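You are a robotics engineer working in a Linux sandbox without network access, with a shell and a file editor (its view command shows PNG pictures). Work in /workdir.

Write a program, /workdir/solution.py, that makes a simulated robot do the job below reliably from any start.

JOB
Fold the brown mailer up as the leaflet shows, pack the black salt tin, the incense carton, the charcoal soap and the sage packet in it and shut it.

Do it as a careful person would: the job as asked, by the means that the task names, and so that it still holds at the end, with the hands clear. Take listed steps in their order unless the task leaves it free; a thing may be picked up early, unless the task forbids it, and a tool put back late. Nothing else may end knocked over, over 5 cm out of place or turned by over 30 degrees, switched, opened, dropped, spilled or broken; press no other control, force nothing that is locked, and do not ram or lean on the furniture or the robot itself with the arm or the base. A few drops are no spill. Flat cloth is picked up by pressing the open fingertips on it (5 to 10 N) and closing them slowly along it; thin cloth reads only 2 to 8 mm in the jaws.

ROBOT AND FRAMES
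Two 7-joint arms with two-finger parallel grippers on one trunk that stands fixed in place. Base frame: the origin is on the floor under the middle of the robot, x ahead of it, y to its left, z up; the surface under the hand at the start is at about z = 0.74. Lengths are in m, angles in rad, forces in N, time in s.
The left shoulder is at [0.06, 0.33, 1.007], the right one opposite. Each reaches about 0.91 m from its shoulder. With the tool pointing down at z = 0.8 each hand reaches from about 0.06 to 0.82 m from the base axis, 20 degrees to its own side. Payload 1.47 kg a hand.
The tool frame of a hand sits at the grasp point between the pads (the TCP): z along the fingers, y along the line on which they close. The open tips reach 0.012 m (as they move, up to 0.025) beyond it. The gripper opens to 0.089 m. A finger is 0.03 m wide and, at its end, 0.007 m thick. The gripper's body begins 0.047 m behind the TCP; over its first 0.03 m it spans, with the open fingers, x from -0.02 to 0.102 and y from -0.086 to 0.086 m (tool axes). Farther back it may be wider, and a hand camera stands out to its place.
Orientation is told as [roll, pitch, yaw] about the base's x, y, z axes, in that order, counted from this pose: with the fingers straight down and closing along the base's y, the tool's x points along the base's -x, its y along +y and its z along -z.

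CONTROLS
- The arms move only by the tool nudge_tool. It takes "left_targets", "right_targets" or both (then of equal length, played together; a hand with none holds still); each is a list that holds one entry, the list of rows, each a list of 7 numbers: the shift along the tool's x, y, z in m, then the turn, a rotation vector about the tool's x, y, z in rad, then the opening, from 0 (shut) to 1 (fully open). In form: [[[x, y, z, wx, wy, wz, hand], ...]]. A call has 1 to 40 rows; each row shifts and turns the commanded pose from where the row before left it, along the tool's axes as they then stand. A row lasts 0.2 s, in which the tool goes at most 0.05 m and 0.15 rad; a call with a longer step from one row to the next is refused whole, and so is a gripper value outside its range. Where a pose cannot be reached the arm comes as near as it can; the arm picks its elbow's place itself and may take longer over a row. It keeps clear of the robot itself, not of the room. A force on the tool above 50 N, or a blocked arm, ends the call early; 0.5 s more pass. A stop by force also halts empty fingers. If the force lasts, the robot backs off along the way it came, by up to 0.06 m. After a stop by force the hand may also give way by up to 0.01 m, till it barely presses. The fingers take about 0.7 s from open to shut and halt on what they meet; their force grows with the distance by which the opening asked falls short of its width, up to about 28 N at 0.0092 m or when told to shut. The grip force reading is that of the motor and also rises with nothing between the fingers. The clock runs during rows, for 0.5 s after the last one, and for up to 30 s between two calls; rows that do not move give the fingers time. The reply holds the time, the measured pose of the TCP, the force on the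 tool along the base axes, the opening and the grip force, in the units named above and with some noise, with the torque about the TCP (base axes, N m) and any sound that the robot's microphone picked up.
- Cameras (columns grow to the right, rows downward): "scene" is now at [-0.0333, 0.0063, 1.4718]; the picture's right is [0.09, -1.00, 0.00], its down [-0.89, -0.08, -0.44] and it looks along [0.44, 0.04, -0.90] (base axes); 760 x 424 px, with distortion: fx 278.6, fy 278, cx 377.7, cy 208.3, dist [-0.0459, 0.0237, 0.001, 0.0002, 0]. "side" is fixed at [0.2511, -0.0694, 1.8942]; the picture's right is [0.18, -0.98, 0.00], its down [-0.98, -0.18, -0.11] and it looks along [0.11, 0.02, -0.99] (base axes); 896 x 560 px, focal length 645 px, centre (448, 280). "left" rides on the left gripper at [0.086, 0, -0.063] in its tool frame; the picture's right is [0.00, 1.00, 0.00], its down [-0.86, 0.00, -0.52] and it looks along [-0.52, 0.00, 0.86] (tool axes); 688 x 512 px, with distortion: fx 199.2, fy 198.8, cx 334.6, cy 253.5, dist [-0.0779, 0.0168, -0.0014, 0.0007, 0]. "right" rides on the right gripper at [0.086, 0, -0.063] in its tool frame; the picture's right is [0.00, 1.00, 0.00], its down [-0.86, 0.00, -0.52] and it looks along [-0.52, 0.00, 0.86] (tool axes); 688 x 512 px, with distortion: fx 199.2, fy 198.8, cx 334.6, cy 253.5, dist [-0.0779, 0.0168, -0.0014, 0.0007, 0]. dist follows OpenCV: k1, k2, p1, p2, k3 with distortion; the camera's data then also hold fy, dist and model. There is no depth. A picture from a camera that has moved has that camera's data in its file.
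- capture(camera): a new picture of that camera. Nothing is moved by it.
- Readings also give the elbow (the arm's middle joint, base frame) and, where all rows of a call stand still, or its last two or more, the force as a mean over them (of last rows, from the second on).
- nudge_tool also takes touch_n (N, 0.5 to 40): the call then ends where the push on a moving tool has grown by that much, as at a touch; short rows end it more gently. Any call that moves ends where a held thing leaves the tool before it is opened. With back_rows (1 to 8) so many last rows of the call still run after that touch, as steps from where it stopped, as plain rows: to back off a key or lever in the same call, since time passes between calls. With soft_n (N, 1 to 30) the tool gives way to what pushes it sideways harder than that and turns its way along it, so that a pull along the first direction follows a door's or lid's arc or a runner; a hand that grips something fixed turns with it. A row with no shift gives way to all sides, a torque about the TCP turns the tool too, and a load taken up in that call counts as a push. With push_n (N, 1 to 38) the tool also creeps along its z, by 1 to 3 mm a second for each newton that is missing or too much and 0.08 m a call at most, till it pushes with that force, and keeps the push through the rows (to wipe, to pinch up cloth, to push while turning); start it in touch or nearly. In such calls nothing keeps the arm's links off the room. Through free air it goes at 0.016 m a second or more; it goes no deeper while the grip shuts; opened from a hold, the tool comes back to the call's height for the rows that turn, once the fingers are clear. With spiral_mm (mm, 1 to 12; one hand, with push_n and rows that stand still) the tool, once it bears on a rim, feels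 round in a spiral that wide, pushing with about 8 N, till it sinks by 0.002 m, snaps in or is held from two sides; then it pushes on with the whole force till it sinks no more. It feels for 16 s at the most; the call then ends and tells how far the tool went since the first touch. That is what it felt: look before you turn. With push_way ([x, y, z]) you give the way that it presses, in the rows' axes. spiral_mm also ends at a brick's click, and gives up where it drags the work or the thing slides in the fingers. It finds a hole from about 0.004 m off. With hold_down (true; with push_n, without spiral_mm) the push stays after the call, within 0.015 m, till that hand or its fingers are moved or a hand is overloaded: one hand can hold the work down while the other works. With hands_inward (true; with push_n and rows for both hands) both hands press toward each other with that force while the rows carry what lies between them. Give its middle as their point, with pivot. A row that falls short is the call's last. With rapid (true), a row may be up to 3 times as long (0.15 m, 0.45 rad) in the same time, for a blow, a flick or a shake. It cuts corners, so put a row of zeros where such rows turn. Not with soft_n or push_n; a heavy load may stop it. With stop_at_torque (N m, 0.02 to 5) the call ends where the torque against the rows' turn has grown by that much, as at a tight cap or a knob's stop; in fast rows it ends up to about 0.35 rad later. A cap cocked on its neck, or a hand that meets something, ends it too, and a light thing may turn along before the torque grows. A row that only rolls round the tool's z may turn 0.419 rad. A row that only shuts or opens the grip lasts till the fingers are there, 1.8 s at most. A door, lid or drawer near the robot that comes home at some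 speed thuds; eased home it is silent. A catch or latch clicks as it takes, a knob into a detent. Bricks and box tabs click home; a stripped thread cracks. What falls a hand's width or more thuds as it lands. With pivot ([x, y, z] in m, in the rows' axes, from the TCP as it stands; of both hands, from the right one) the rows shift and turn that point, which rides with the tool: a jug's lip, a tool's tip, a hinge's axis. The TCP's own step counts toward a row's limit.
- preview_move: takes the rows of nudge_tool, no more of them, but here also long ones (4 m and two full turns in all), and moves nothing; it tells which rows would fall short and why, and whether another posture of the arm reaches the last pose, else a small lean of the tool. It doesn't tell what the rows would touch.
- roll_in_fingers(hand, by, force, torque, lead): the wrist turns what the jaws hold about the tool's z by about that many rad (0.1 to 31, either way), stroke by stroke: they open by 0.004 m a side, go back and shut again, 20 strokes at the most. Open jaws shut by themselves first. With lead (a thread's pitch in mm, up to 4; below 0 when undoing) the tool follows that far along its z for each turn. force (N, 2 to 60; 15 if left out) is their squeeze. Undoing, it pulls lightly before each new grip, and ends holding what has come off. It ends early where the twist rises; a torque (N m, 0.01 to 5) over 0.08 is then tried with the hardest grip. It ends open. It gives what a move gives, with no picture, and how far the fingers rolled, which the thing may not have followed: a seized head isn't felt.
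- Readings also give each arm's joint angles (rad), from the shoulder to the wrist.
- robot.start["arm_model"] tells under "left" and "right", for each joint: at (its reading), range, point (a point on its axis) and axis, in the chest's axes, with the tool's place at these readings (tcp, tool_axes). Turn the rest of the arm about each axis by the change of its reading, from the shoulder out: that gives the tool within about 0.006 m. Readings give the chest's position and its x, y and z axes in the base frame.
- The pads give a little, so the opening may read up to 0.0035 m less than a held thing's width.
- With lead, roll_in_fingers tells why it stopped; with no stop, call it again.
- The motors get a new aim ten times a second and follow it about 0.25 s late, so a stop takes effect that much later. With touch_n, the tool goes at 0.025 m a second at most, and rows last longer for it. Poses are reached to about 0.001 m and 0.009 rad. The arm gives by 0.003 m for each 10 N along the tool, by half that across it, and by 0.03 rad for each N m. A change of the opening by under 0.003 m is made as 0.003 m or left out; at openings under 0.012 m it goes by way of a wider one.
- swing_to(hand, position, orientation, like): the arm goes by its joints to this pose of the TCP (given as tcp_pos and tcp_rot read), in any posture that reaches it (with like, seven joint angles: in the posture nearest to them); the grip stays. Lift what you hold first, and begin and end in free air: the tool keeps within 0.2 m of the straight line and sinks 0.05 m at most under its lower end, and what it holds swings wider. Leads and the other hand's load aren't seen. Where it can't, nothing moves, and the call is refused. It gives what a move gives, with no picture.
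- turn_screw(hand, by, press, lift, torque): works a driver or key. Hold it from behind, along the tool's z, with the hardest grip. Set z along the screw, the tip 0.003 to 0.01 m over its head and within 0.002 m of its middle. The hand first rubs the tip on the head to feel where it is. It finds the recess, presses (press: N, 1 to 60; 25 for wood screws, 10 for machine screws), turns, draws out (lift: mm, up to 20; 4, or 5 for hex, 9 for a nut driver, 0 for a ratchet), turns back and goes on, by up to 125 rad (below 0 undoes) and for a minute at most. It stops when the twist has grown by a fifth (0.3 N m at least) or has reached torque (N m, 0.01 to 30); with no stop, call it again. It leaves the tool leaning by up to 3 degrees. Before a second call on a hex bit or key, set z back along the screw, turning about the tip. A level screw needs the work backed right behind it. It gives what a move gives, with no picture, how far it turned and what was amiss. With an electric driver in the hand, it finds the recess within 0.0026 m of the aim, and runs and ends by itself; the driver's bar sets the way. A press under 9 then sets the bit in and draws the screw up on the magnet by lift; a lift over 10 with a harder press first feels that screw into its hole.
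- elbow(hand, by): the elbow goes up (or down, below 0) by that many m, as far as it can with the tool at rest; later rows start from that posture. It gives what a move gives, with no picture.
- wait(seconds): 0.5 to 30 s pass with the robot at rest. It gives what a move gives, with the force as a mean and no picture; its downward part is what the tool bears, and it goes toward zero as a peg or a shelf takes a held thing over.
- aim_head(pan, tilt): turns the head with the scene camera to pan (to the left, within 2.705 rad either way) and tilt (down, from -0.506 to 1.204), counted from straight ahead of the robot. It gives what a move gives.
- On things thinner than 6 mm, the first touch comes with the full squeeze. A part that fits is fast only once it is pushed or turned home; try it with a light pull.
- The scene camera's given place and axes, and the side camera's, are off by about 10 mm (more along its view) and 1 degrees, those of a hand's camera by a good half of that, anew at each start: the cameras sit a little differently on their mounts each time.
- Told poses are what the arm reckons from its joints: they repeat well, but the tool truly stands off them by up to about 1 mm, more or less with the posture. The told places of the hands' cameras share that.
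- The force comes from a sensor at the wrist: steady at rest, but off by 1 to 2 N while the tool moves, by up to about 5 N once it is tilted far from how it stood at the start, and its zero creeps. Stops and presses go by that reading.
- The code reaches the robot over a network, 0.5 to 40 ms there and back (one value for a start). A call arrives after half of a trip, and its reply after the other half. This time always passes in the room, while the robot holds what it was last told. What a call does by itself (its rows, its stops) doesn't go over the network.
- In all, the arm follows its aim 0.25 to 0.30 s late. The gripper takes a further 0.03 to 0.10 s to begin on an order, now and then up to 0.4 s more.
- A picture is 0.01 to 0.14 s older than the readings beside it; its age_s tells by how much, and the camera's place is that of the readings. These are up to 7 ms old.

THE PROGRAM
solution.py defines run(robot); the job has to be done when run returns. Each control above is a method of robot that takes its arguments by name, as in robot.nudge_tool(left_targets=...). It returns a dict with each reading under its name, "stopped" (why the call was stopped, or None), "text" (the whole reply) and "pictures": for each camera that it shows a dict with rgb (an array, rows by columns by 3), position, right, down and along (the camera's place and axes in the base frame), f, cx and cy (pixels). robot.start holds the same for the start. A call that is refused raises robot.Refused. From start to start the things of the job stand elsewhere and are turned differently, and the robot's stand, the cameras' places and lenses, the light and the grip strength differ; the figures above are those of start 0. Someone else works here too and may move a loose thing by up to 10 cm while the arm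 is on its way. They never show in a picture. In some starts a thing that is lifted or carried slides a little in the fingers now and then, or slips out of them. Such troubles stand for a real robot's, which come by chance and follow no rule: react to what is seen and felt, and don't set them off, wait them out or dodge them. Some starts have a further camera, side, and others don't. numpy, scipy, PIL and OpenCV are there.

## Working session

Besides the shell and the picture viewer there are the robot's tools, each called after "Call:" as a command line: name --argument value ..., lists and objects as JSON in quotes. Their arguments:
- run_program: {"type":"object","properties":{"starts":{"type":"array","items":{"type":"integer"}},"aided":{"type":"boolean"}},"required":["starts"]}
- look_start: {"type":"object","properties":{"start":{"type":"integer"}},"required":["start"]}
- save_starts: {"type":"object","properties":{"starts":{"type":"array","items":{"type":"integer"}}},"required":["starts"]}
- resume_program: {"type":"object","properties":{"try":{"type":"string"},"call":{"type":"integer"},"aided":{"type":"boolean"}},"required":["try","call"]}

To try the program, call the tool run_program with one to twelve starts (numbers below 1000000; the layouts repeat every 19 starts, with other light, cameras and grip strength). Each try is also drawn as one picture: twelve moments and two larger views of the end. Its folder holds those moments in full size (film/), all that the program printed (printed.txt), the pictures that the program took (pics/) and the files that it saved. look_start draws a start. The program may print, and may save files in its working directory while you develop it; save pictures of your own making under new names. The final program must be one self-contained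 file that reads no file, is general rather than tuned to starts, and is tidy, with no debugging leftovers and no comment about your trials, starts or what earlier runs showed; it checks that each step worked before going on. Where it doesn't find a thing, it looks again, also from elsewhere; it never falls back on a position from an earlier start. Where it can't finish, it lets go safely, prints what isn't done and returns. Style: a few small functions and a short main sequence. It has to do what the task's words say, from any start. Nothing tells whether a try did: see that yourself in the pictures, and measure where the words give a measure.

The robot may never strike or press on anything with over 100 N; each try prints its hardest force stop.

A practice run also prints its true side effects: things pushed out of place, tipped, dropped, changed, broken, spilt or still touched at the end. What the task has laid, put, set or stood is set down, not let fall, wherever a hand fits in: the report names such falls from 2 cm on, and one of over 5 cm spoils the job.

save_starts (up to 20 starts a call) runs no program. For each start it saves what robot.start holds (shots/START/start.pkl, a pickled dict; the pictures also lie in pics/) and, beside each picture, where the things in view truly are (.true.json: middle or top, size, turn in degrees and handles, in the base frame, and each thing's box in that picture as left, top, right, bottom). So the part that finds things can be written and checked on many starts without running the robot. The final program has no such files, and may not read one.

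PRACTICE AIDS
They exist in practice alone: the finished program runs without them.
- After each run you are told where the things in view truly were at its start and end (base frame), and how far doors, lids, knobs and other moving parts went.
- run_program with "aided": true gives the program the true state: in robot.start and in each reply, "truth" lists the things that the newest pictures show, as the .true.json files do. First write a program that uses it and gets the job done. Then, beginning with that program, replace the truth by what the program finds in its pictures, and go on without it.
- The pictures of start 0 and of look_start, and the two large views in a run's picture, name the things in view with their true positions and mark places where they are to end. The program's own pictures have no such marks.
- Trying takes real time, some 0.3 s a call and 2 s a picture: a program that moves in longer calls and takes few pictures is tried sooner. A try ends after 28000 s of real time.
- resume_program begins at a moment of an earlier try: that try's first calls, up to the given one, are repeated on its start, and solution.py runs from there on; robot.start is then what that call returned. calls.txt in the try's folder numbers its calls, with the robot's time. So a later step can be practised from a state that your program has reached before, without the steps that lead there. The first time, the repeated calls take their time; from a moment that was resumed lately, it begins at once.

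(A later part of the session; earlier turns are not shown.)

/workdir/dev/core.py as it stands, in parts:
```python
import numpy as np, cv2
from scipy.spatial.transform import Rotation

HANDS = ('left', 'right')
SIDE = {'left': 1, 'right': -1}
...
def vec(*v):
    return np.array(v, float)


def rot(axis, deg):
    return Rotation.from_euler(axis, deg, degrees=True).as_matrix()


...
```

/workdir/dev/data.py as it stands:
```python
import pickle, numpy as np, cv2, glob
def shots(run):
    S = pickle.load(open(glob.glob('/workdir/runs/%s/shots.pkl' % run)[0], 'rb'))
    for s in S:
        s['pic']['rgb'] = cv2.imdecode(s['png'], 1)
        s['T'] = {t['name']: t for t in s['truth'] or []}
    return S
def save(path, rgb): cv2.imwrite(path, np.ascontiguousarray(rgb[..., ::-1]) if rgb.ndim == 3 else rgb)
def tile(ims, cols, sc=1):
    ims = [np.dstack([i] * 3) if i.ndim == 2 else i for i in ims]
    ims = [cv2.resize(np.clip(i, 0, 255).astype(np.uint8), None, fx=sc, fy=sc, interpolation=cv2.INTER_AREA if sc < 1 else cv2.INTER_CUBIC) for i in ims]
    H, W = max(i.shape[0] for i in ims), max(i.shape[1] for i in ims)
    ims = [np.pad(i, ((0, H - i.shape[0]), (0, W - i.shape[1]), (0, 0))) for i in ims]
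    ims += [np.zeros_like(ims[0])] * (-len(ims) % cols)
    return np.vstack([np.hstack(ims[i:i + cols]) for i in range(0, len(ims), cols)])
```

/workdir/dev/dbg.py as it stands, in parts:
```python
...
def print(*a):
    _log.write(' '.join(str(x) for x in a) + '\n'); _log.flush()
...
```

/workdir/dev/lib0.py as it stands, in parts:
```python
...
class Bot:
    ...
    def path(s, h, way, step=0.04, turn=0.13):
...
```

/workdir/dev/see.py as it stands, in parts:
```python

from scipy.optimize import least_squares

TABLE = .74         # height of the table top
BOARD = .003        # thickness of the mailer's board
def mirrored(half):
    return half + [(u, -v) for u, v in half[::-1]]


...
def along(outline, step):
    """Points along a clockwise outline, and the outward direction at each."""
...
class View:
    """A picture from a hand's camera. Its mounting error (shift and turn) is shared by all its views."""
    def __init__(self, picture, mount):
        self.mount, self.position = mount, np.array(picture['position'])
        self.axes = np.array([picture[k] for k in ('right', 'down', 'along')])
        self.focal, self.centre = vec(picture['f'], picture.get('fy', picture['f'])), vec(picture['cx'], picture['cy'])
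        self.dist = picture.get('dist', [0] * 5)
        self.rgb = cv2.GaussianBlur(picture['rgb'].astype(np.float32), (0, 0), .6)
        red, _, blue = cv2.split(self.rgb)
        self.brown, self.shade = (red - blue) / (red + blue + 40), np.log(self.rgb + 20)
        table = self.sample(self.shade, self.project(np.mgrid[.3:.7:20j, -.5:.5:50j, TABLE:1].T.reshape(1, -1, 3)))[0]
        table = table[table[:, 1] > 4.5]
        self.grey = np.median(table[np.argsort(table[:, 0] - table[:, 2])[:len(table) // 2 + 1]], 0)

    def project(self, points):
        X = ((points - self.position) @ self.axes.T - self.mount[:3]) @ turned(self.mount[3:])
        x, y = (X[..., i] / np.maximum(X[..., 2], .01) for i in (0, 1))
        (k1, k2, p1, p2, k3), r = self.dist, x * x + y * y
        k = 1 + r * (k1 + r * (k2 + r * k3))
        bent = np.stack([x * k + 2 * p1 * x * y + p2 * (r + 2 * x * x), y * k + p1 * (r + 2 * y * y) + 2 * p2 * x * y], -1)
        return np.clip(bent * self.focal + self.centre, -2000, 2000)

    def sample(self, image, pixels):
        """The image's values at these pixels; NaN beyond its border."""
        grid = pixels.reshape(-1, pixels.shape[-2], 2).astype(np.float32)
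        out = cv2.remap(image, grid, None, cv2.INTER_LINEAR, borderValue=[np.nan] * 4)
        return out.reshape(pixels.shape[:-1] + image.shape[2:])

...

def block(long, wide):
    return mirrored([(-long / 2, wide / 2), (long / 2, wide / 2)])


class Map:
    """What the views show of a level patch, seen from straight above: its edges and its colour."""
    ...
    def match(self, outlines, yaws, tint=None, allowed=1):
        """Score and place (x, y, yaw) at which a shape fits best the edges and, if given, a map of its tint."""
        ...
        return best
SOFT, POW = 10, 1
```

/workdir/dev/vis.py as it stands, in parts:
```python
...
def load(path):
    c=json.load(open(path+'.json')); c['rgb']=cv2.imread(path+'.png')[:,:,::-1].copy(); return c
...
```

View /workdir/tmp/m.png

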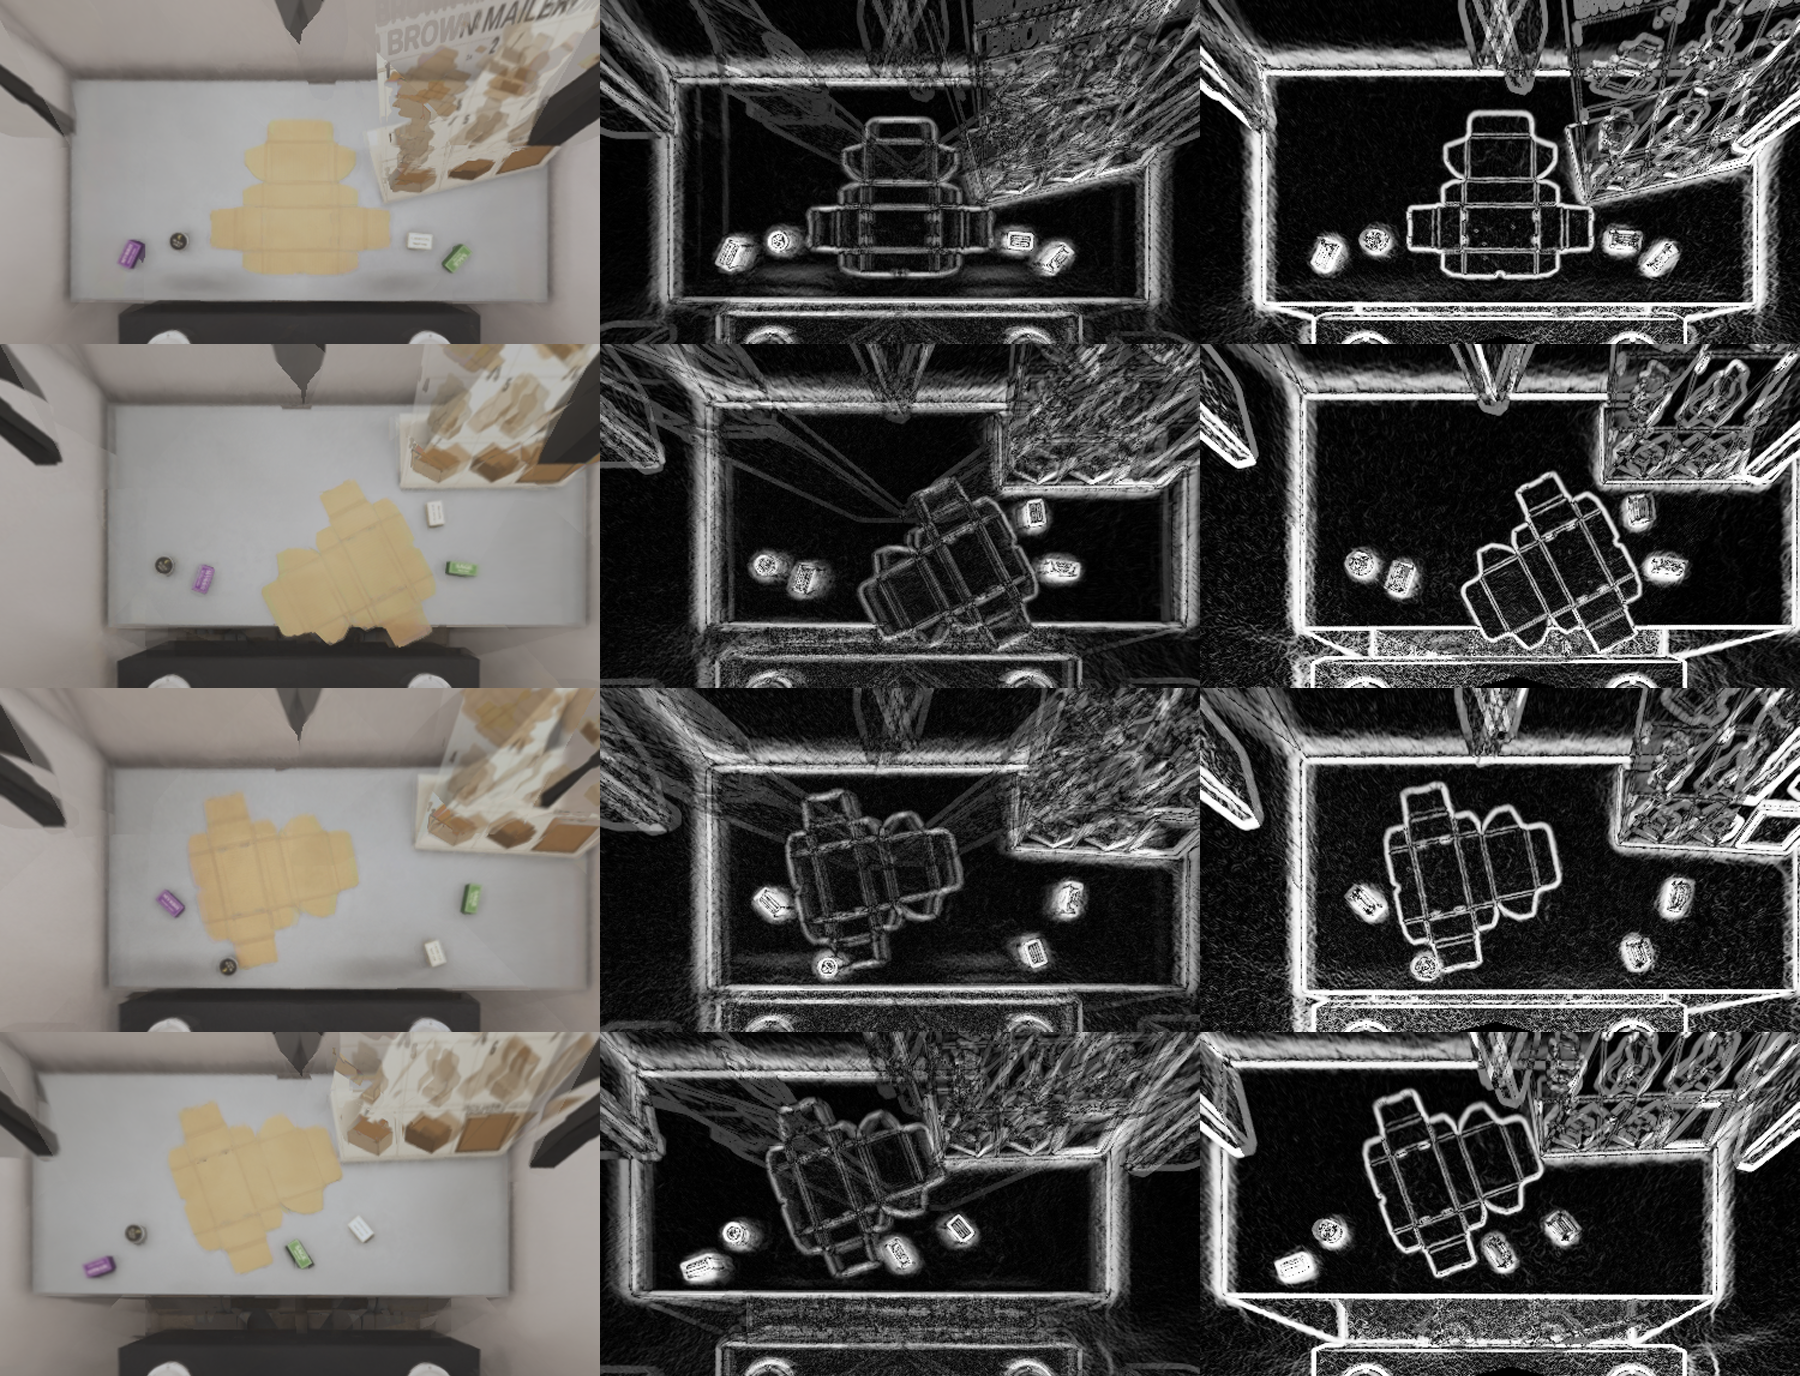

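```bash
cd /workdir; cat > tmp/t6.py <<'E'
from data import *
import time,warnings,sys
warnings.simplefilter('ignore')
np.set_printoptions(suppress=True,precision=1,linewidth=200)
for f in ('core','see'): exec(open('/workdir/dev/%s.py'%f).read())
CAL=pickle.load(open('/workdir/tmp/cal.pkl','rb'))
circle=[(.0245*np.cos(a),-.0245*np.sin(a)) for a in np.arange(24)*np.pi/12]
G={'incense carton':(block(.066,.036),(-.12,-.39,-.1)),'sage packet':(block(.072,.03),(-.09,0,-.21)),'black salt tin':(circle,(-.58,-.65,-.77)),'charcoal soap':(block(.06,.038),(.12,.12,.09))}
def tint(m,c):
    d=cv2.GaussianBlur(m.colour.astype(np.float32),(0,0),.005/m.cell)-c; l=d.mean(-1)
    return 1/(1+((d-l[...,None])**2).sum(-1)/.12**2+(l/.4)**2)
D=[]
for k,(r,(p,ms)) in enumerate(zip(sorted(glob.glob('/workdir/runs/049*')),CAL)):
    S=shots(r.split('/')[-1])[:8]; mounts=dict(zip(HANDS,ms)); T={}
    for s in S: T.update(s['T'])
    D.append(([View(s['pic'],mounts[s['hand']]) for s in S],T,S))
if __name__=='__main__':
  for SOFT,POW in ((30,1),(60,1),(30,.75)):
    print(SOFT,POW)
    for V,T,S in D:
      for sub in (V[:2],):
        m=Map(sub,(.5,0),(.33,.62),.759,.0025); o=[]
        for n,(sh,c) in G.items():
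            yaws=[0] if 'tin' in n else range(0,180,10); t=tint(m,c)
            sc,p=m.match([sh],yaws,t); s2,p2=m.match([sh],yaws,t,np.linalg.norm(m.grid[...,:2]-T[n]['centre'][:2],axis=-1)>.04)
            o.append('%.2f/%.2f %3.0f %3.0f'%(sc,s2,np.linalg.norm(p[:2]-T[n]['centre'][:2])*1e3,0 if 'tin' in n else (p[2]-T[n]['yaw']+90)%180-90))
        print(' | '.join(o))
E
time dev/py tmp/t6.py
```

```text
30 1
0.48/0.09   1  -4 | 0.42/0.20   1   2 | 0.33/0.18   5   0 | 0.47/0.25   3   5
0.52/0.10   1  -2 | 0.47/0.17   1   1 | 0.35/0.16   2   0 | 0.54/0.35   1   5
0.51/0.11   2   0 | 0.37/0.18   2  -6 | 0.25/0.17   6   0 | 0.53/0.22   6  -3
0.47/0.11   1   2 | 0.41/0.20   1   5 | 0.37/0.12   6   0 | 0.61/0.23   3  -1
0.37/0.08   4  -1 | 0.38/0.17   2  -3 | 0.38/0.20   5   0 | 0.40/0.25   1   2
0.47/0.10   2   4 | 0.39/0.21   2   1 | 0.35/0.13   5   0 | 0.63/0.23   4   0
0.52/0.10   4   0 | 0.34/0.16   4  -2 | 0.38/0.17   4   0 | 0.49/0.26   1  -1
0.50/0.08   1  -5 | 0.32/0.16   3 -10 | 0.41/0.17   4   0 | 0.47/0.32   1  -4
60 1
0.34/0.07   1   6 | 0.30/0.13   3   2 | 0.26/0.17   5   0 | 0.31/0.20   2   5
0.37/0.07   4  -2 | 0.36/0.14   1   1 | 0.28/0.15   4   0 | 0.38/0.27   1   5
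0.35/0.07   2   0 | 0.24/0.14   2  -6 | 0.18/0.17   6   0 | 0.34/0.20   6  -3
0.33/0.08   1   2 | 0.30/0.17   1   5 | 0.29/0.09   5   0 | 0.46/0.19   3  -1
0.27/0.08   4  -1 | 0.29/0.15   2  -3 | 0.30/0.16   5   0 | 0.25/0.22   1   2
0.32/0.07   2   4 | 0.28/0.15   4   1 | 0.27/0.11   5   0 | 0.45/0.20   4   0
0.38/0.07   4   0 | 0.25/0.15   0  -2 | 0.30/0.15   4   0 | 0.32/0.24   1  -1
0.35/0.07   1  -5 | 0.25/0.13   2   0 | 0.31/0.14   5   0 | 0.30/0.24   1  -4
30 0.75
0.90/0.22   1   6 | 0.89/0.45   3   2 | 0.71/0.46   5   0 | 0.79/0.77   4   5
0.96/0.22   1  -2 | 1.02/0.42   1   1 | 0.75/0.39   4   0 | 0.94/0.86   1   5
0.93/0.20   1   0 | 0.68/0.49   2  -6 | 0.48/0.48   6   0 | 0.85/0.70   6  -3
0.85/0.21   1   2 | 0.82/0.50   1   5 | 0.79/0.21   6   0 | 1.15/0.65   3  -1
0.71/0.20   4  -1 | 0.84/0.40   2  -3 | 0.79/0.41   5   0 | 0.74/0.74 267  82
0.81/0.20   2   4 | 0.75/0.46   4   1 | 0.72/0.27   5   0 | 1.09/0.68   4   0
0.98/0.20   4   0 | 0.74/0.40   0  -2 | 0.78/0.39   4   0 | 0.83/0.71   1  -1
0.89/0.21   1  -5 | 0.71/0.42   2   0 | 0.80/0.35   4   0 | 0.83/0.83 407  16
real	0m57.948s
user	0m57.352s
sys	0m0.812s
```

```bash
cd /workdir; sed -i 's/^SOFT, POW = 10, 1/SOFT, POW = 30, 1/' dev/see.py; cat > tmp/t7.py <<'E'
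__name__='x'
exec(open('/workdir/tmp/t6.py').read())
TR={0:(.595,-.393,13),1:(.72,-.42,-1),2:(.625,-.422,3),3:(.645,-.318,0),4:(.705,-.463,0),6:(.75,-.307,3)}
ims=[]
for k,(V,T,S) in enumerate(D):
    t0=time.time()
    m=Map(V,(.5,0),(.45,.85),.74,.005)
    s,tb=m.match([block(.58,1.2)],[0])
    t=tint(m,(.08,.03,-.1))
    warm=np.clip((m.colour[...,0]-m.colour[...,2])/.1,0,1)
    al=(np.abs(m.grid[...,0]-tb[0])<.22)&(np.abs(m.grid[...,1]-tb[1])<.42)
    s2,lf=m.match([block(.193,.42)],range(-30,31,2),warm,al); s3,l3=m.match([block(.193,.42)],range(-30,31,2),warm,al&(np.linalg.norm(m.grid[...,:2]-lf[:2],axis=-1)>.02))
    print('%.2f'%s,tb*100,'%.3f %.3f'%(s2,s3),lf*[100,100,1],k in TR and (lf-TR[k])*[1e3,1e3,1],'%.1f'%(time.time()-t0))
    im=np.clip(np.exp(m.colour)*170,0,255).astype(np.uint8).copy()
    for o,p in ((block(.58,1.2),tb),(block(.193,.42),lf)):
        c=(np.array(o)@rot('z',p[2])[:2,:2].T+p[:2]-m.grid[0,0,:2])/m.cell; cv2.polylines(im,[np.round(c[:,::-1]).astype(np.int32)],True,(255,0,0))
    ims.append(im[::-1,::-1])
save('tmp/m.png',tile(ims,3,1.7))
E
dev/py tmp/t7.py
```

```text
0.45 [49.  -1.5  0. ] 0.177 0.177 [29.5  1.   0. ] [-300.  403.  -13.] 0.7
0.42 [59.  -6.5  0. ] 0.235 0.234 [39.5 -0.5  0. ] [-325.  415.    1.] 0.7
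0.41 [49.  -6.5  0. ] 0.186 0.181 [ 30.  -10.5   0. ] [-325.  317.   -3.] 0.7
0.46 [49.   3.5  0. ] 0.259 0.246 [29.5  6.   0. ] [-350.  378.    0.] 0.7
0.34 [ 54.  -11.5   0. ] 0.135 0.110 [ 71.5 -47.    0. ] [10. -7.  0.] 0.7
0.50 [ 49.  -11.5   0. ] 0.166 0.150 [29.5 27.5  0. ] False 0.7
0.42 [59.   6.5  0. ] 0.129 0.116 [ 76.  -31.5   4. ] [10. -8.  1.] 0.7
0.38 [54.  -1.5  0. ] 0.179 0.159 [34.5  6.   0. ] False 0.7
```

View /workdir/tmp/m.png

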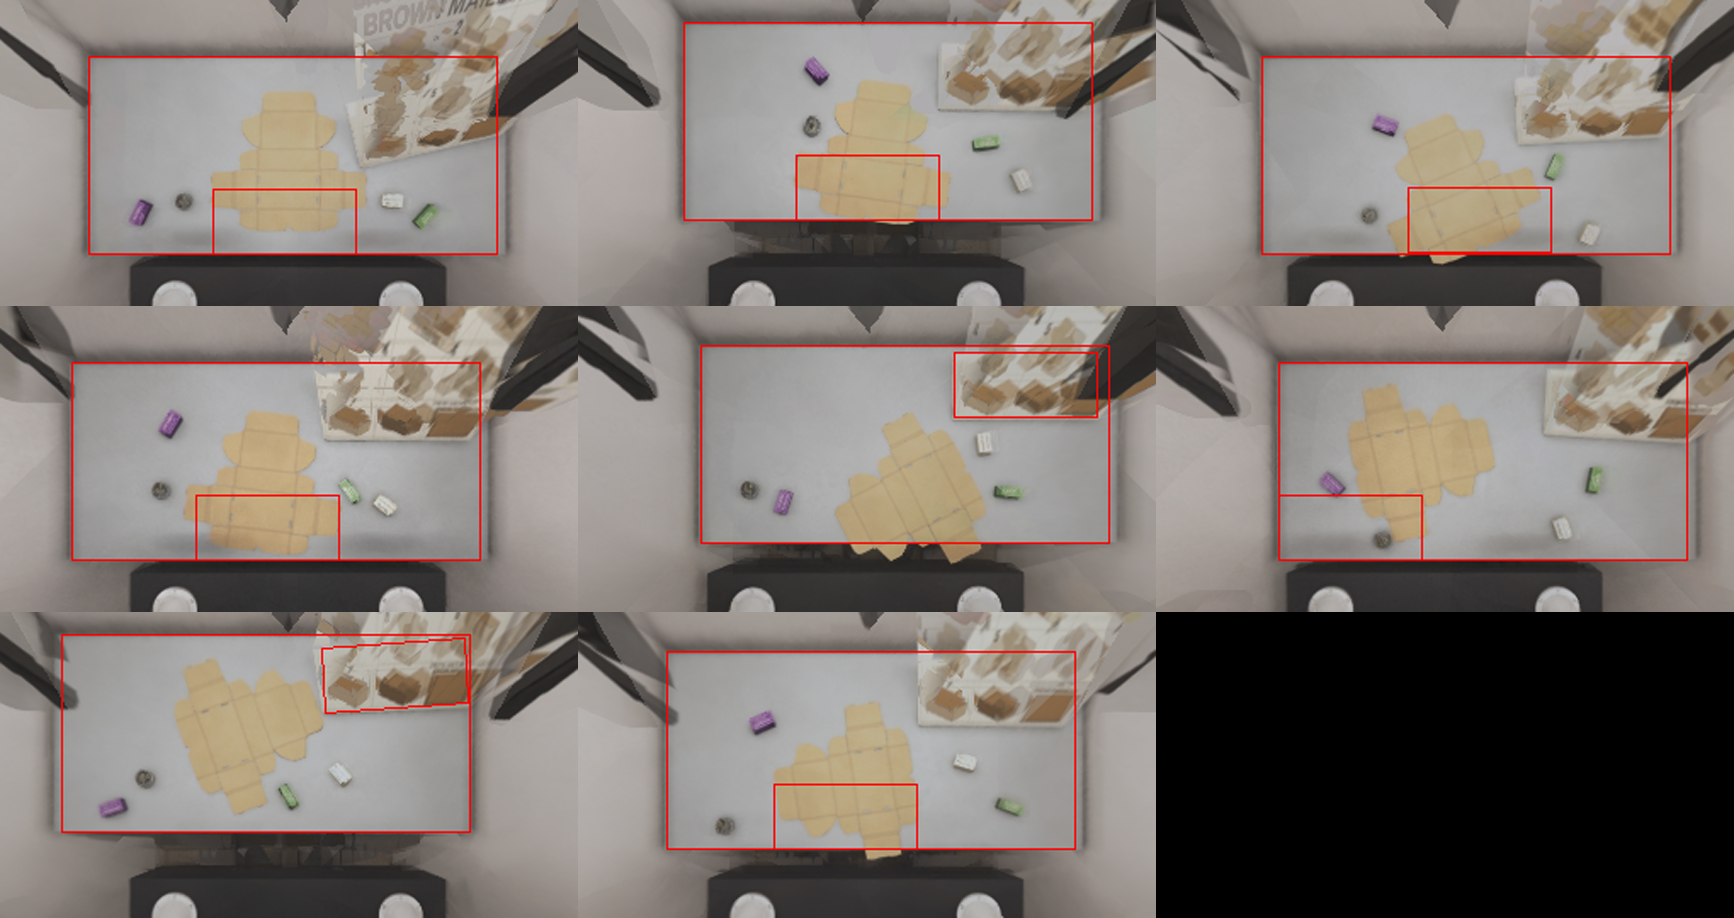

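```bash
cd /workdir/dev; cp see.py keep/see0.py; python3 - <<'E'
s=open('see.py').read()
s=s[:s.index("def block(long, wide)")]
s+='''def search_mailer(views, angles, place, spread):
    """Rough place of the mailer within this spread (x, y, yaw): where most of it falls on brown in the pictures."""
    points = edges((0, 0, 0), angles)[0][::9]
    for step in (vec(.02, .02, 8), vec(.005, .005, 2)):
        xs, ys, yaws = (np.arange(c - h, c + h + d / 2, d) for c, h, d in zip(place, spread, step))
        shifts, best = np.stack(np.meshgrid(xs, ys, [0]), -1).reshape(-1, 1, 3), -1
        for yaw in yaws:
            brown = [v.sample(v.brown, v.project(points @ rot('z', yaw).T + shifts)) for v in views]
            score = np.nan_to_num(np.clip(np.array(brown) / .2, 0, 1), nan=.5).mean((0, 2))
            if score.max() > best:
                best, place = score.max(), vec(*shifts[score.argmax(), 0, :2], yaw)
        spread = step
    return place


def block(long, wide):
    return mirrored([(-long / 2, wide / 2), (long / 2, wide / 2)])


def placed(points, place):
    return np.array(points)[..., :2] @ rot('z', place[2])[:2, :2].T + place[:2]


class Map:
    """What the views show of a level patch, seen from straight above: its edges and its colour."""

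    def __init__(self, views, centre, half, z, cell):
        axes = [np.arange(c - h, c + h, cell) for c, h in zip(centre, half)]
        self.cell, self.grid = cell, np.stack(np.meshgrid(*axes, [z], indexing='ij'), -1)[:, :, 0]
        shades = np.array([view.sample(view.shade, view.project(self.grid)) for view in views])
        slope = (np.gradient(shades, axis=1) + 1j * np.gradient(shades, axis=2)) * (1 / cell)
        edges = (slope ** 2).sum(-1) * (1 / ((np.abs(slope) ** 2).sum(-1) + 30 ** 2))
        self.edges = np.nansum(edges, 0) / np.maximum(np.isfinite(edges).sum(0), 1)
        self.colour = np.ma.median(np.ma.masked_invalid(shades), 0).filled(0)

    def like(self, colour):
        """How near each spot comes to this colour, from 0 to 1; brightness counts less, as things may glare."""
        off = cv2.GaussianBlur(self.colour, (0, 0), .005 / self.cell) - colour
        light = off.mean(-1)
        return 1 / (1 + ((off - light[..., None]) ** 2).sum(-1) / .12 ** 2 + (light / .4) ** 2)

    def match(self, outline, yaws, tint=None, allowed=1):
        """Score and place (x, y, yaw) at which an outline fits best the edges and, if given, a map of its tint."""
        def total(image, kernel):
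            return cv2.filter2D(image.astype(np.float32), -1, kernel.astype(np.float32), borderType=cv2.BORDER_CONSTANT)

        size, best = int(np.linalg.norm(outline, axis=1).max() / self.cell) + 3, (-1, None)
        for yaw in yaws:
            area = np.zeros((2 * size + 1,) * 2, np.float32)
            corners = placed(outline, vec(0, 0, yaw)) / self.cell + size
            cv2.fillPoly(area, [np.round(corners[:, ::-1] * 16).astype(np.int32)], 1, shift=4)
            du, dv = np.gradient(cv2.GaussianBlur(area, (0, 0), .7))
            rim = (du + 1j * dv) ** 2 / (du ** 2 + dv ** 2).sum()
            score = (total(self.edges.real, rim.real) + total(self.edges.imag, rim.imag)) * allowed
            if tint is not None:
                score *= total(tint, area / area.sum())
            if score.max() > best[0]:
                best = score.max(), vec(*self.grid.reshape(-1, 3)[score.argmax(), :2], yaw)
        return best
'''
s=s.replace("""        self.grey = np.median(table[np.argsort(table[:, 0] - table[:, 2])[:len(table) // 2 + 1]], 0)
""","""        if len(table):
            self.shade -= np.median(table[np.argsort(table[:, 0] - table[:, 2])[:len(table) // 2 + 1]], 0)
""")
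s=s.replace("from scipy.optimize import least_squares\n\n","")
open('see.py','w').write(s)
c=open('core.py').read()
if 'least_squares' not in c: open('core.py','w').write(c.replace("from scipy.spatial","from scipy.optimize import least_squares\nfrom scipy.spatial"))
E
cat > room.py <<'E'


class Good:
    """One of the things to be packed: its shape and colour, how it is held and where it goes."""

    def __init__(self, name, outline, colour, width, spot, ahead, lean):
        self.name, self.outline, self.colour, self.width = name, outline, colour, width
        self.spot, self.ahead, self.lean = spot, ahead, lean
        self.round, self.place = len(outline) > 4, None


HIGH = .019         # height of all four things
DISC = [(.0245 * np.cos(a), -.0245 * np.sin(a)) for a in np.arange(24) * np.pi / 12]
DESK, STAND = (.58, 1.23), (.193, .42)      # sizes of the table and of the leaflet's foot


def goods():
    """In the order of packing. The jaws close along each outline's second axis; colours are relative to the table's."""
    return [Good('incense carton', block(.066, .036), (-.12, -.39, -.1), .036, (.016, .031), .012, -8),
            Good('charcoal soap', block(.06, .038), (.12, .12, .09), .038, (.018, -.031), .012, -9),
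            Good('sage packet', block(.03, .072), (-.09, 0, -.21), .072, (-.031, 0), 0, 0),
            Good('black salt tin', DISC, (-.58, -.65, -.77), .049, (.016, 0), 0, -15)]


def apart(points, others):
    """Distance from each point to the nearest of the others, seen from above."""
    return cKDTree(np.reshape(others, (-1, np.shape(others)[-1]))[:, :2]).query(np.array(points)[..., :2])[0]


BLANK = edges((0, 0, 0), {})[0][::3]
BESIDE = np.mgrid[-.05:.131:.02, -.32:.321:.02].T.reshape(-1, 2)    # where the hands work low down beside the mailer


class Room:
    """The table, the walls round it and the leaflet's stand."""

    def __init__(self, views, blank):
        top = Map(views, (.5, 0), (.45, .85), TABLE, .005)
        self.desk = top.match(block(*DESK), [0])[1]
        self.front = self.desk[0] - DESK[0] / 2
        warm = np.clip((top.colour[..., 0] - top.colour[..., 2]) / .1, 0, 1) * (apart(top.grid, placed(BLANK, blank)) > .055)
        on_desk = (np.abs(top.grid[..., :2] - self.desk[:2]) < np.subtract(DESK, STAND) / 2 + .02).all(-1)
        self.stand = top.match(block(*STAND), range(-30, 31, 2), warm, on_desk)[1] - (.01, -.007, 0)

    def free(self, points):
        """How far points keep from the walls and the leaflet, which leans back."""
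        h = points[..., 2] - TABLE if points.shape[-1] > 2 else 0
        u, v = np.moveaxis((points[..., :2] - self.stand[:2]) @ rot('z', self.stand[2])[:2, :2], -1, 0)
        leaflet = np.maximum(np.maximum(.5 * h - u - STAND[0] / 2, np.abs(v) - STAND[1] / 2), h - .28)
        return np.minimum(leaflet, np.minimum(self.front + DESK[0] - points[..., 0], DESK[1] / 2 - np.abs(points[..., 1] - self.desk[1])))


def arm_length(hand, points):
    return np.hypot(points[..., 0] - .06, points[..., 1] - SIDE[hand] * .33)


def work_place(room):
    """Where the mailer is best folded: square to the robot, in easy reach, with room for the hands all round."""
    def fault(place):
        sides = room.free(placed([(u, v) for u in (-.05, .09) for v in np.arange(-.3, .41, .05)], place)).min()
        return (max(0, .01 - sides) + max(0, .035 - room.free(placed(BLANK, place)).min())
                + max(0, arm_length('left', placed((.3, .025), place)) - .71) + .02 * np.hypot(place[0] - .39, place[1] - .03))

    return min((vec(room.front + x, y, 0) for x in np.arange(.14, .205, .01) for y in np.arange(-.05, .2, .01)), key=fault)


def slide_path(room, start, end):
    """Places through which the flat blank can slide, bowed aside as far as the leaflet and the walls demand."""
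    end = end + (0, 0, 360 * np.round((start[2] - end[2]) / 360))
    t = np.linspace(0, 1, 25)[:, None]
    bow = np.minimum(1, 4 * np.minimum(t, 1 - t))

    def fault(path):
        points = np.array([placed(BLANK[::2], p) for p in path])
        free, over = room.free(points).min(1), room.front - points[..., 0].min(1)
        return (np.maximum(0, min(.02, free[0]) - free).sum() + np.maximum(0, over - max(.05, over[0])).sum() * .3
                + .02 * np.linalg.norm(np.diff(path[:, :2], axis=0), axis=1).sum())

    return min((start + (end - start) * t + bow * (x, y, 0) for x in np.arange(-4, 4) * .025 for y in np.arange(-2, 7) * .025), key=fault)


PRESS = [(-.09, .05), (-.09, -.05), (.175, 0), (.255, 0), (0, .195), (0, -.195), (0, .125), (0, -.125)]


def stroke(room, path):
    """Two spots on the blank for the left and the right hand, and how much of the path they can take it along."""
    def usable(hand, spot):
        at = np.array([placed(spot, p) for p in path])
        return ((at[:, 0] > room.front + .03) & (room.free(at) > .08) & (np.abs(arm_length(hand, at) - .44) < .23)
                & (SIDE[hand] * at[:, 1] > -.12)), at

    options = []
    for a, c in permutations(PRESS, 2):
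        (left, p), (right, q) = usable('left', a), usable('right', c)
        span = np.linalg.norm(p[0] - q[0])
        good = left & right & (p[:, 1] - q[:, 1] > .16) & (np.abs(path[:, 2] - path[0, 2]) < 50) & (span > .24)
        options.append((np.cumprod(good).sum(), span, a, c))
    count, _, a, c = max(options)
    return {'left': a, 'right': c}, path[:count]


def parking(room, good, others, busy):
    """The nearest free spot for a thing that lies in the way, and the hand that reaches both."""
    spots = np.mgrid[room.front + .05:.7:.01, -.55:.55:.01].T.reshape(-1, 2)
    options = []
    for hand in HANDS:
        lack = (np.maximum(0, .08 - apart(spots, busy)) + np.maximum(0, .11 - apart(spots, others)) + np.maximum(0, .125 - room.free(spots))
                + sum(np.maximum(0, np.abs(arm_length(hand, p) - .43) - .22) + np.maximum(0, -.05 - SIDE[hand] * p[..., 1]) for p in (spots, good.place)))
        fault = lack + .02 * apart(spots, [good.place])
        options.append((fault.min(), hand, spots[fault.argmin()]))
    return min(options)[1:]
E
sed -i 's/^import numpy as np, cv2/from itertools import permutations\n\nimport cv2\nimport numpy as np/; s/^from scipy.spatial.transform/from scipy.spatial import cKDTree\nfrom scipy.spatial.transform/' core.py; head -8 core.py
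cat > ../tmp/t8.py <<'E'
from data import *
import time,json,sys
np.set_printoptions(suppress=True,precision=3,linewidth=200)
for f in ('core','see','room'): exec(open('/workdir/dev/%s.py'%f).read())
CAL=pickle.load(open('/workdir/tmp/cal.pkl','rb'))
TR={0:(.595,-.393,13),1:(.72,-.42,-1),2:(.625,-.422,3),3:(.645,-.318,0),4:(.705,-.463,0),6:(.75,-.307,3)}
for k,(r,(p,ms)) in enumerate(zip(sorted(glob.glob('/workdir/runs/049*')),CAL)):
    S=shots(r.split('/')[-1])[:8]; mounts={h:np.zeros(6) for h in HANDS}
    V=[View(s['pic'],mounts[s['hand']]) for s in S]
    t=time.time(); q=search_mailer(V[:2],{},vec(.45,0,0),vec(.24,.4,176)); t1=time.time()
    for h,m in zip(HANDS,ms): mounts[h][:]=m
    R=Room(V,p); print(q-p,'%.1f'%(t1-t),R.desk,R.stand,k in TR and (R.stand-TR[k])*[1e3,1e3,1],'%.1f'%(time.time()-t1))
E
cd ..; dev/py tmp/t8.py
```

```text
from itertools import permutations

import cv2
import numpy as np
from scipy.optimize import least_squares
from scipy.spatial import cKDTree
from scipy.spatial.transform import Rotation

[  0.076  -0.063 118.104] 0.6 [ 0.49 -0.03  0.  ] [ 0.595 -0.388 14.   ] [-0.  5.  1.] 0.4
[  0.066  -0.062 125.824] 0.7 [ 0.59 -0.08  0.  ] [ 0.715 -0.418  0.   ] [-5.  2.  1.] 0.4
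[-0.004  0.008  1.27 ] 0.7 [ 0.49 -0.08  0.  ] [ 0.625 -0.418  4.   ] [-0.  4.  1.] 0.4
[  0.069  -0.07  116.464] 0.7 [0.49 0.02 0.  ] [ 0.645 -0.318  0.   ] [-0.  0.  0.] 0.4
[   0.005    0.097 -236.98 ] 0.6 [ 0.54 -0.12  0.  ] [ 0.705 -0.463  0.   ] [-0.  0.  0.] 0.4
[ -0.029  -0.089 124.064] 0.6 [ 0.49 -0.13  0.  ] [ 0.65  -0.503 -2.   ] False 0.4
[0.015 0.005 0.203] 0.6 [0.59  0.065 0.   ] [ 0.75  -0.308  4.   ] [-0. -1.  1.] 0.4
[   0.02     0.1   -256.569] 0.6 [ 0.54 -0.03  0.  ] [ 0.705 -0.358  0.   ] False 0.4
```

```bash
cd /workdir/dev; python3 - <<'E'
s=open('see.py').read()
a=s.index("def search_mailer"); e=s.index("def block(")
s=s[:a]+'''def search_mailer(views, angles, place, spread):
    """Rough place of the mailer within this spread (x, y, yaw): where brown lies inside its edges and none outside."""
    points, outward, _ = (part[::7] for part in edges((0, 0, 0), angles))
    for step in (vec(.02, .02, 8), vec(.005, .005, 2)):
        xs, ys, yaws = (np.arange(c - h, c + h + d / 2, d) for c, h, d in zip(place, spread, step))
        shifts, best = np.stack(np.meshgrid(xs, ys, [0]), -1).reshape(-1, 1, 3), -np.inf
        probes = np.vstack([points - outward * step[0] * .8, points + outward * step[0] * .8])
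        for yaw in yaws:
            brown = np.array([v.sample(v.brown, v.project(probes @ rot('z', yaw).T + shifts)) for v in views])
            score = np.nan_to_num(np.clip(brown / .1 - 1, 0, 1), nan=.5).sum(0) @ np.repeat([1, -.6], len(points))
            if score.max() > best:
                best, place = score.max(), vec(*shifts[score.argmax(), 0, :2], yaw)
        spread = step
    return place


'''+s[e:]
open('see.py','w').write(s)
E
cd ..; dev/py tmp/t8.py
```

```text
[ 0.001 -0.003  0.104] 2.4 [ 0.49 -0.03  0.  ] [ 0.595 -0.388 14.   ] [-0.  5.  1.] 0.4
[ 0.001  0.003 -0.176] 1.8 [ 0.59 -0.08  0.  ] [ 0.715 -0.418  0.   ] [-5.  2.  1.] 0.4
[-0.004  0.013 -0.73 ] 1.7 [ 0.49 -0.08  0.  ] [ 0.625 -0.418  4.   ] [-0.  4.  1.] 0.4
[-0.001 -0.005  0.464] 1.8 [0.49 0.02 0.  ] [ 0.645 -0.318  0.   ] [-0.  0.  0.] 0.4
[ 0.005  0.002 -0.98 ] 1.7 [ 0.54 -0.12  0.  ] [ 0.705 -0.463  0.   ] [-0.  0.  0.] 0.4
[0.001 0.001 0.064] 1.7 [ 0.49 -0.13  0.  ] [ 0.65  -0.503 -2.   ] False 0.4
[ 0.01  -0.     0.203] 1.7 [0.59  0.065 0.   ] [ 0.75  -0.308  4.   ] [-0. -1.  1.] 0.4
[-0.    -0.    -0.569] 1.7 [ 0.54 -0.03  0.  ] [ 0.705 -0.358  0.   ] False 0.4
```

```bash
cd /workdir; cat > tmp/t9.py <<'E'
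from data import *
import time,json,sys
np.set_printoptions(suppress=True,precision=3,linewidth=200)
for f in ('core','see','room'): exec(open('/workdir/dev/%s.py'%f).read())
L=[]
for s in range(19):
    T={}
    for f in glob.glob('/workdir/shots/%d/pics/*.true.json'%s):
        for t in json.load(open(f))['things']: T[t['name']]=t
    st=pickle.load(open('/workdir/shots/%d/start.pkl'%s,'rb'))
    V=[View(p,np.zeros(6)) for n,p in st['pictures'].items()]
    m=T['brown mailer']; p=vec(*m['centre'][:2],(m['yaw']+270)%360-180)
    R=Room(V,p); print(s,R.desk,R.stand,'leaflet' in T and (T['leaflet']['centre'][:2],T['leaflet']['yaw']+90))
    L.append((p,R.desk,R.stand,{g.name:vec(*T[g.name]['centre'][:2],T[g.name]['yaw']+(90 if 'sage' in g.name else 0)) for g in goods()}))
pickle.dump(L,open('tmp/layouts.pkl','wb'))
E
dev/py tmp/t9.py
```

```text
0 [ 0.47  -0.025  0.   ] [ 0.585 -0.388 16.   ] ([0.595, -0.393], 13.0)
1 [ 0.575 -0.075  0.   ] [ 0.705 -0.423  0.   ] ([0.716, -0.421], -1.0)
2 [ 0.49 -0.08  0.  ] [ 0.625 -0.418  4.   ] False
3 [ 0.485 -0.07   0.   ] [ 0.63  -0.408  4.   ] False
4 [ 0.59  -0.115  0.   ] [ 0.76  -0.478  0.   ] False
5 [0.49 0.04 0.  ] [ 0.635 -0.313  0.   ] ([0.645, -0.318], 0.0)
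6 [ 0.485 -0.085  0.   ] [ 0.62  -0.448  0.   ] False
7 [0.6  0.02 0.  ] [ 0.765 -0.348  0.   ] False
8 [ 0.48  -0.075  0.   ] [ 0.58  -0.433 -2.   ] ([0.585, -0.427], -2.0)
9 [ 0.475 -0.035  0.   ] [ 0.645 -0.398 -2.   ] ([0.625, -0.392], -1.0)
10 [ 0.535 -0.115  0.   ] [ 0.7   -0.448  2.   ] False
11 [ 0.585 -0.08   0.   ] [ 0.735 -0.478  0.   ] False
12 [ 0.585 -0.075  0.   ] [ 0.755 -0.453  4.   ] False
13 [0.535 0.075 0.   ] [ 0.675 -0.328 -4.   ] False
14 [ 0.485 -0.125  0.   ] [ 0.65  -0.508 -2.   ] False
15 [0.535 0.025 0.   ] [ 0.665 -0.338  0.   ] False
16 [0.59 0.08 0.  ] [ 0.75  -0.308  4.   ] False
17 [0.535 0.02  0.   ] [ 0.69  -0.338  0.   ] False
18 [ 0.54 -0.03  0.  ] [ 0.71  -0.383 -2.   ] False
```

```bash
cd /workdir; cat > tmp/t10.py <<'E'
from data import *
import time,json,sys
np.set_printoptions(suppress=True,precision=2,linewidth=200)
for f in ('core','see','room'): exec(open('/workdir/dev/%s.py'%f).read())
L=pickle.load(open('tmp/layouts.pkl','rb')); ims=[]
for s,(p,desk,stand,G) in enumerate(L):
    R=Room.__new__(Room); R.desk=desk.copy(); R.desk[0]=np.round((desk[0]-.29)/.05)*.05+.29; R.front=R.desk[0]-.29; R.stand=stand+(R.desk[0]-desk[0],0,0)*np.array([.5,0,0])
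    gs=goods()
    for g in gs: g.place=G[g.name].copy()
    im=np.full((290,520,3),255,np.uint8); px=lambda P:np.round(np.stack([(.72-np.array(P)[...,1])*360,(.92-np.array(P)[...,0])*360],-1)).astype(np.int32)
    poly=lambda o,q,c:cv2.polylines(im,[px(placed(o,q))],True,c,1,cv2.LINE_AA)
    def blank(q,c):
        for *_,o in PANELS.values(): poly(o,q,c)
    poly(block(*DESK),R.desk,(0,0,0)); poly(block(*STAND),R.stand,(0,0,0)); blank(p,(240,190,120))
    for g in gs: poly(g.outline,g.place,(200,120,200))
    t=time.time(); target=work_place(R); log=[]
    for _ in range(12):
        off=np.hypot(*(p-target)[:2])>.012 or abs(p[2])>3
        path=slide_path(R,p,target) if off else p[None]
        busy=np.vstack([placed(BLANK,q) for q in path]+[placed(BESIDE,path[-1])])
        blk=[g for g in gs if apart(g.place,busy)<.06]
        if blk:
            g=blk[0]; hand,to=parking(R,g,[o.place for o in gs if o is not g],busy)
            cv2.line(im,px(g.place),px(to),(200,0,200)); log.append('%s-%s(%d)'%(g.name.split()[-1],hand[0],apart(to,busy)*1e3)); g.place=np.r_[to,g.place[2]]; continue
        if not off: break
        spots,part=stroke(R,path); log.append('S%d/%d'%(len(part),min(R.free(placed(BLANK,q)).min() for q in part)*1e3) if len(part) else 'NONE')
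        if len(part)<2: break
        for h in HANDS: cv2.polylines(im,[px([placed(spots[h],q) for q in part])],False,(255,0,0) if h=='left' else (0,150,0),2)
        p=part[-1]
    blank(p,(0,0,255))
    for g in gs: poly(g.outline,g.place,(120,0,120))
    cv2.putText(im,str(s),(5,20),0,.7,(0,0,0),2); ims.append(im)
    print(s,R.front.round(2),target[:2],*log,'%.1f'%(time.time()-t))
save('tmp/m.png',tile(ims,4,.95))
E
dev/py tmp/t10.py
```

```text
0 0.2 [0.35 0.01] soap-r(170) tin-l(79) S25/4 0.2
1 0.3 [0.44 0.11] carton-l(80) tin-l(80) S25/33 0.2
2 0.2 [0.39 0.03] carton-l(80) packet-r(90) tin-l(80) S25/59 0.2
3 0.2 [0.39 0.03] carton-l(80) tin-l(80) S25/0 0.2
4 0.3 [0.44 0.09] carton-l(80) tin-l(120) S25/9 0.2
5 0.2 [0.39 0.07] soap-r(80) packet-r(80) tin-l(79) S25/20 0.2
6 0.2 [0.39 0.03] carton-l(80) S25/22 0.1
7 0.3 [0.44 0.11] carton-l(80) tin-l(79) S25/36 0.2
8 0.2 [0.39 0.03] carton-l(80) tin-l(80) S25/55 0.2
9 0.2 [0.39 0.03] carton-l(82) tin-l(80) S25/51 0.2
10 0.25 [0.39 0.03] carton-l(80) soap-r(178) tin-l(171) S11/22 S18/21 S25/72 0.4
11 0.3 [0.44 0.11] carton-l(80) packet-r(84) tin-l(80) S25/34 0.3
12 0.3 [0.44 0.11] carton-l(80) packet-r(84) tin-l(80) S25/54 0.3
13 0.25 [0.39 0.07] soap-r(80) packet-r(80) S25/33 0.2
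14 0.2 [0.39 0.03] carton-l(80) tin-l(79) S16/68 S25/75 0.3
15 0.25 [0.39 0.05] carton-l(80) soap-r(80) packet-r(80) tin-l(80) S25/18 0.3
16 0.3 [0.44 0.11] soap-r(80) packet-r(80) tin-l(80) S18/6 S25/64 0.3
17 0.25 [0.39 0.05] soap-r(80) packet-r(150) S25/41 0.2
18 0.25 [0.39 0.03] soap-r(80) S13/21 S25/31 0.2
```

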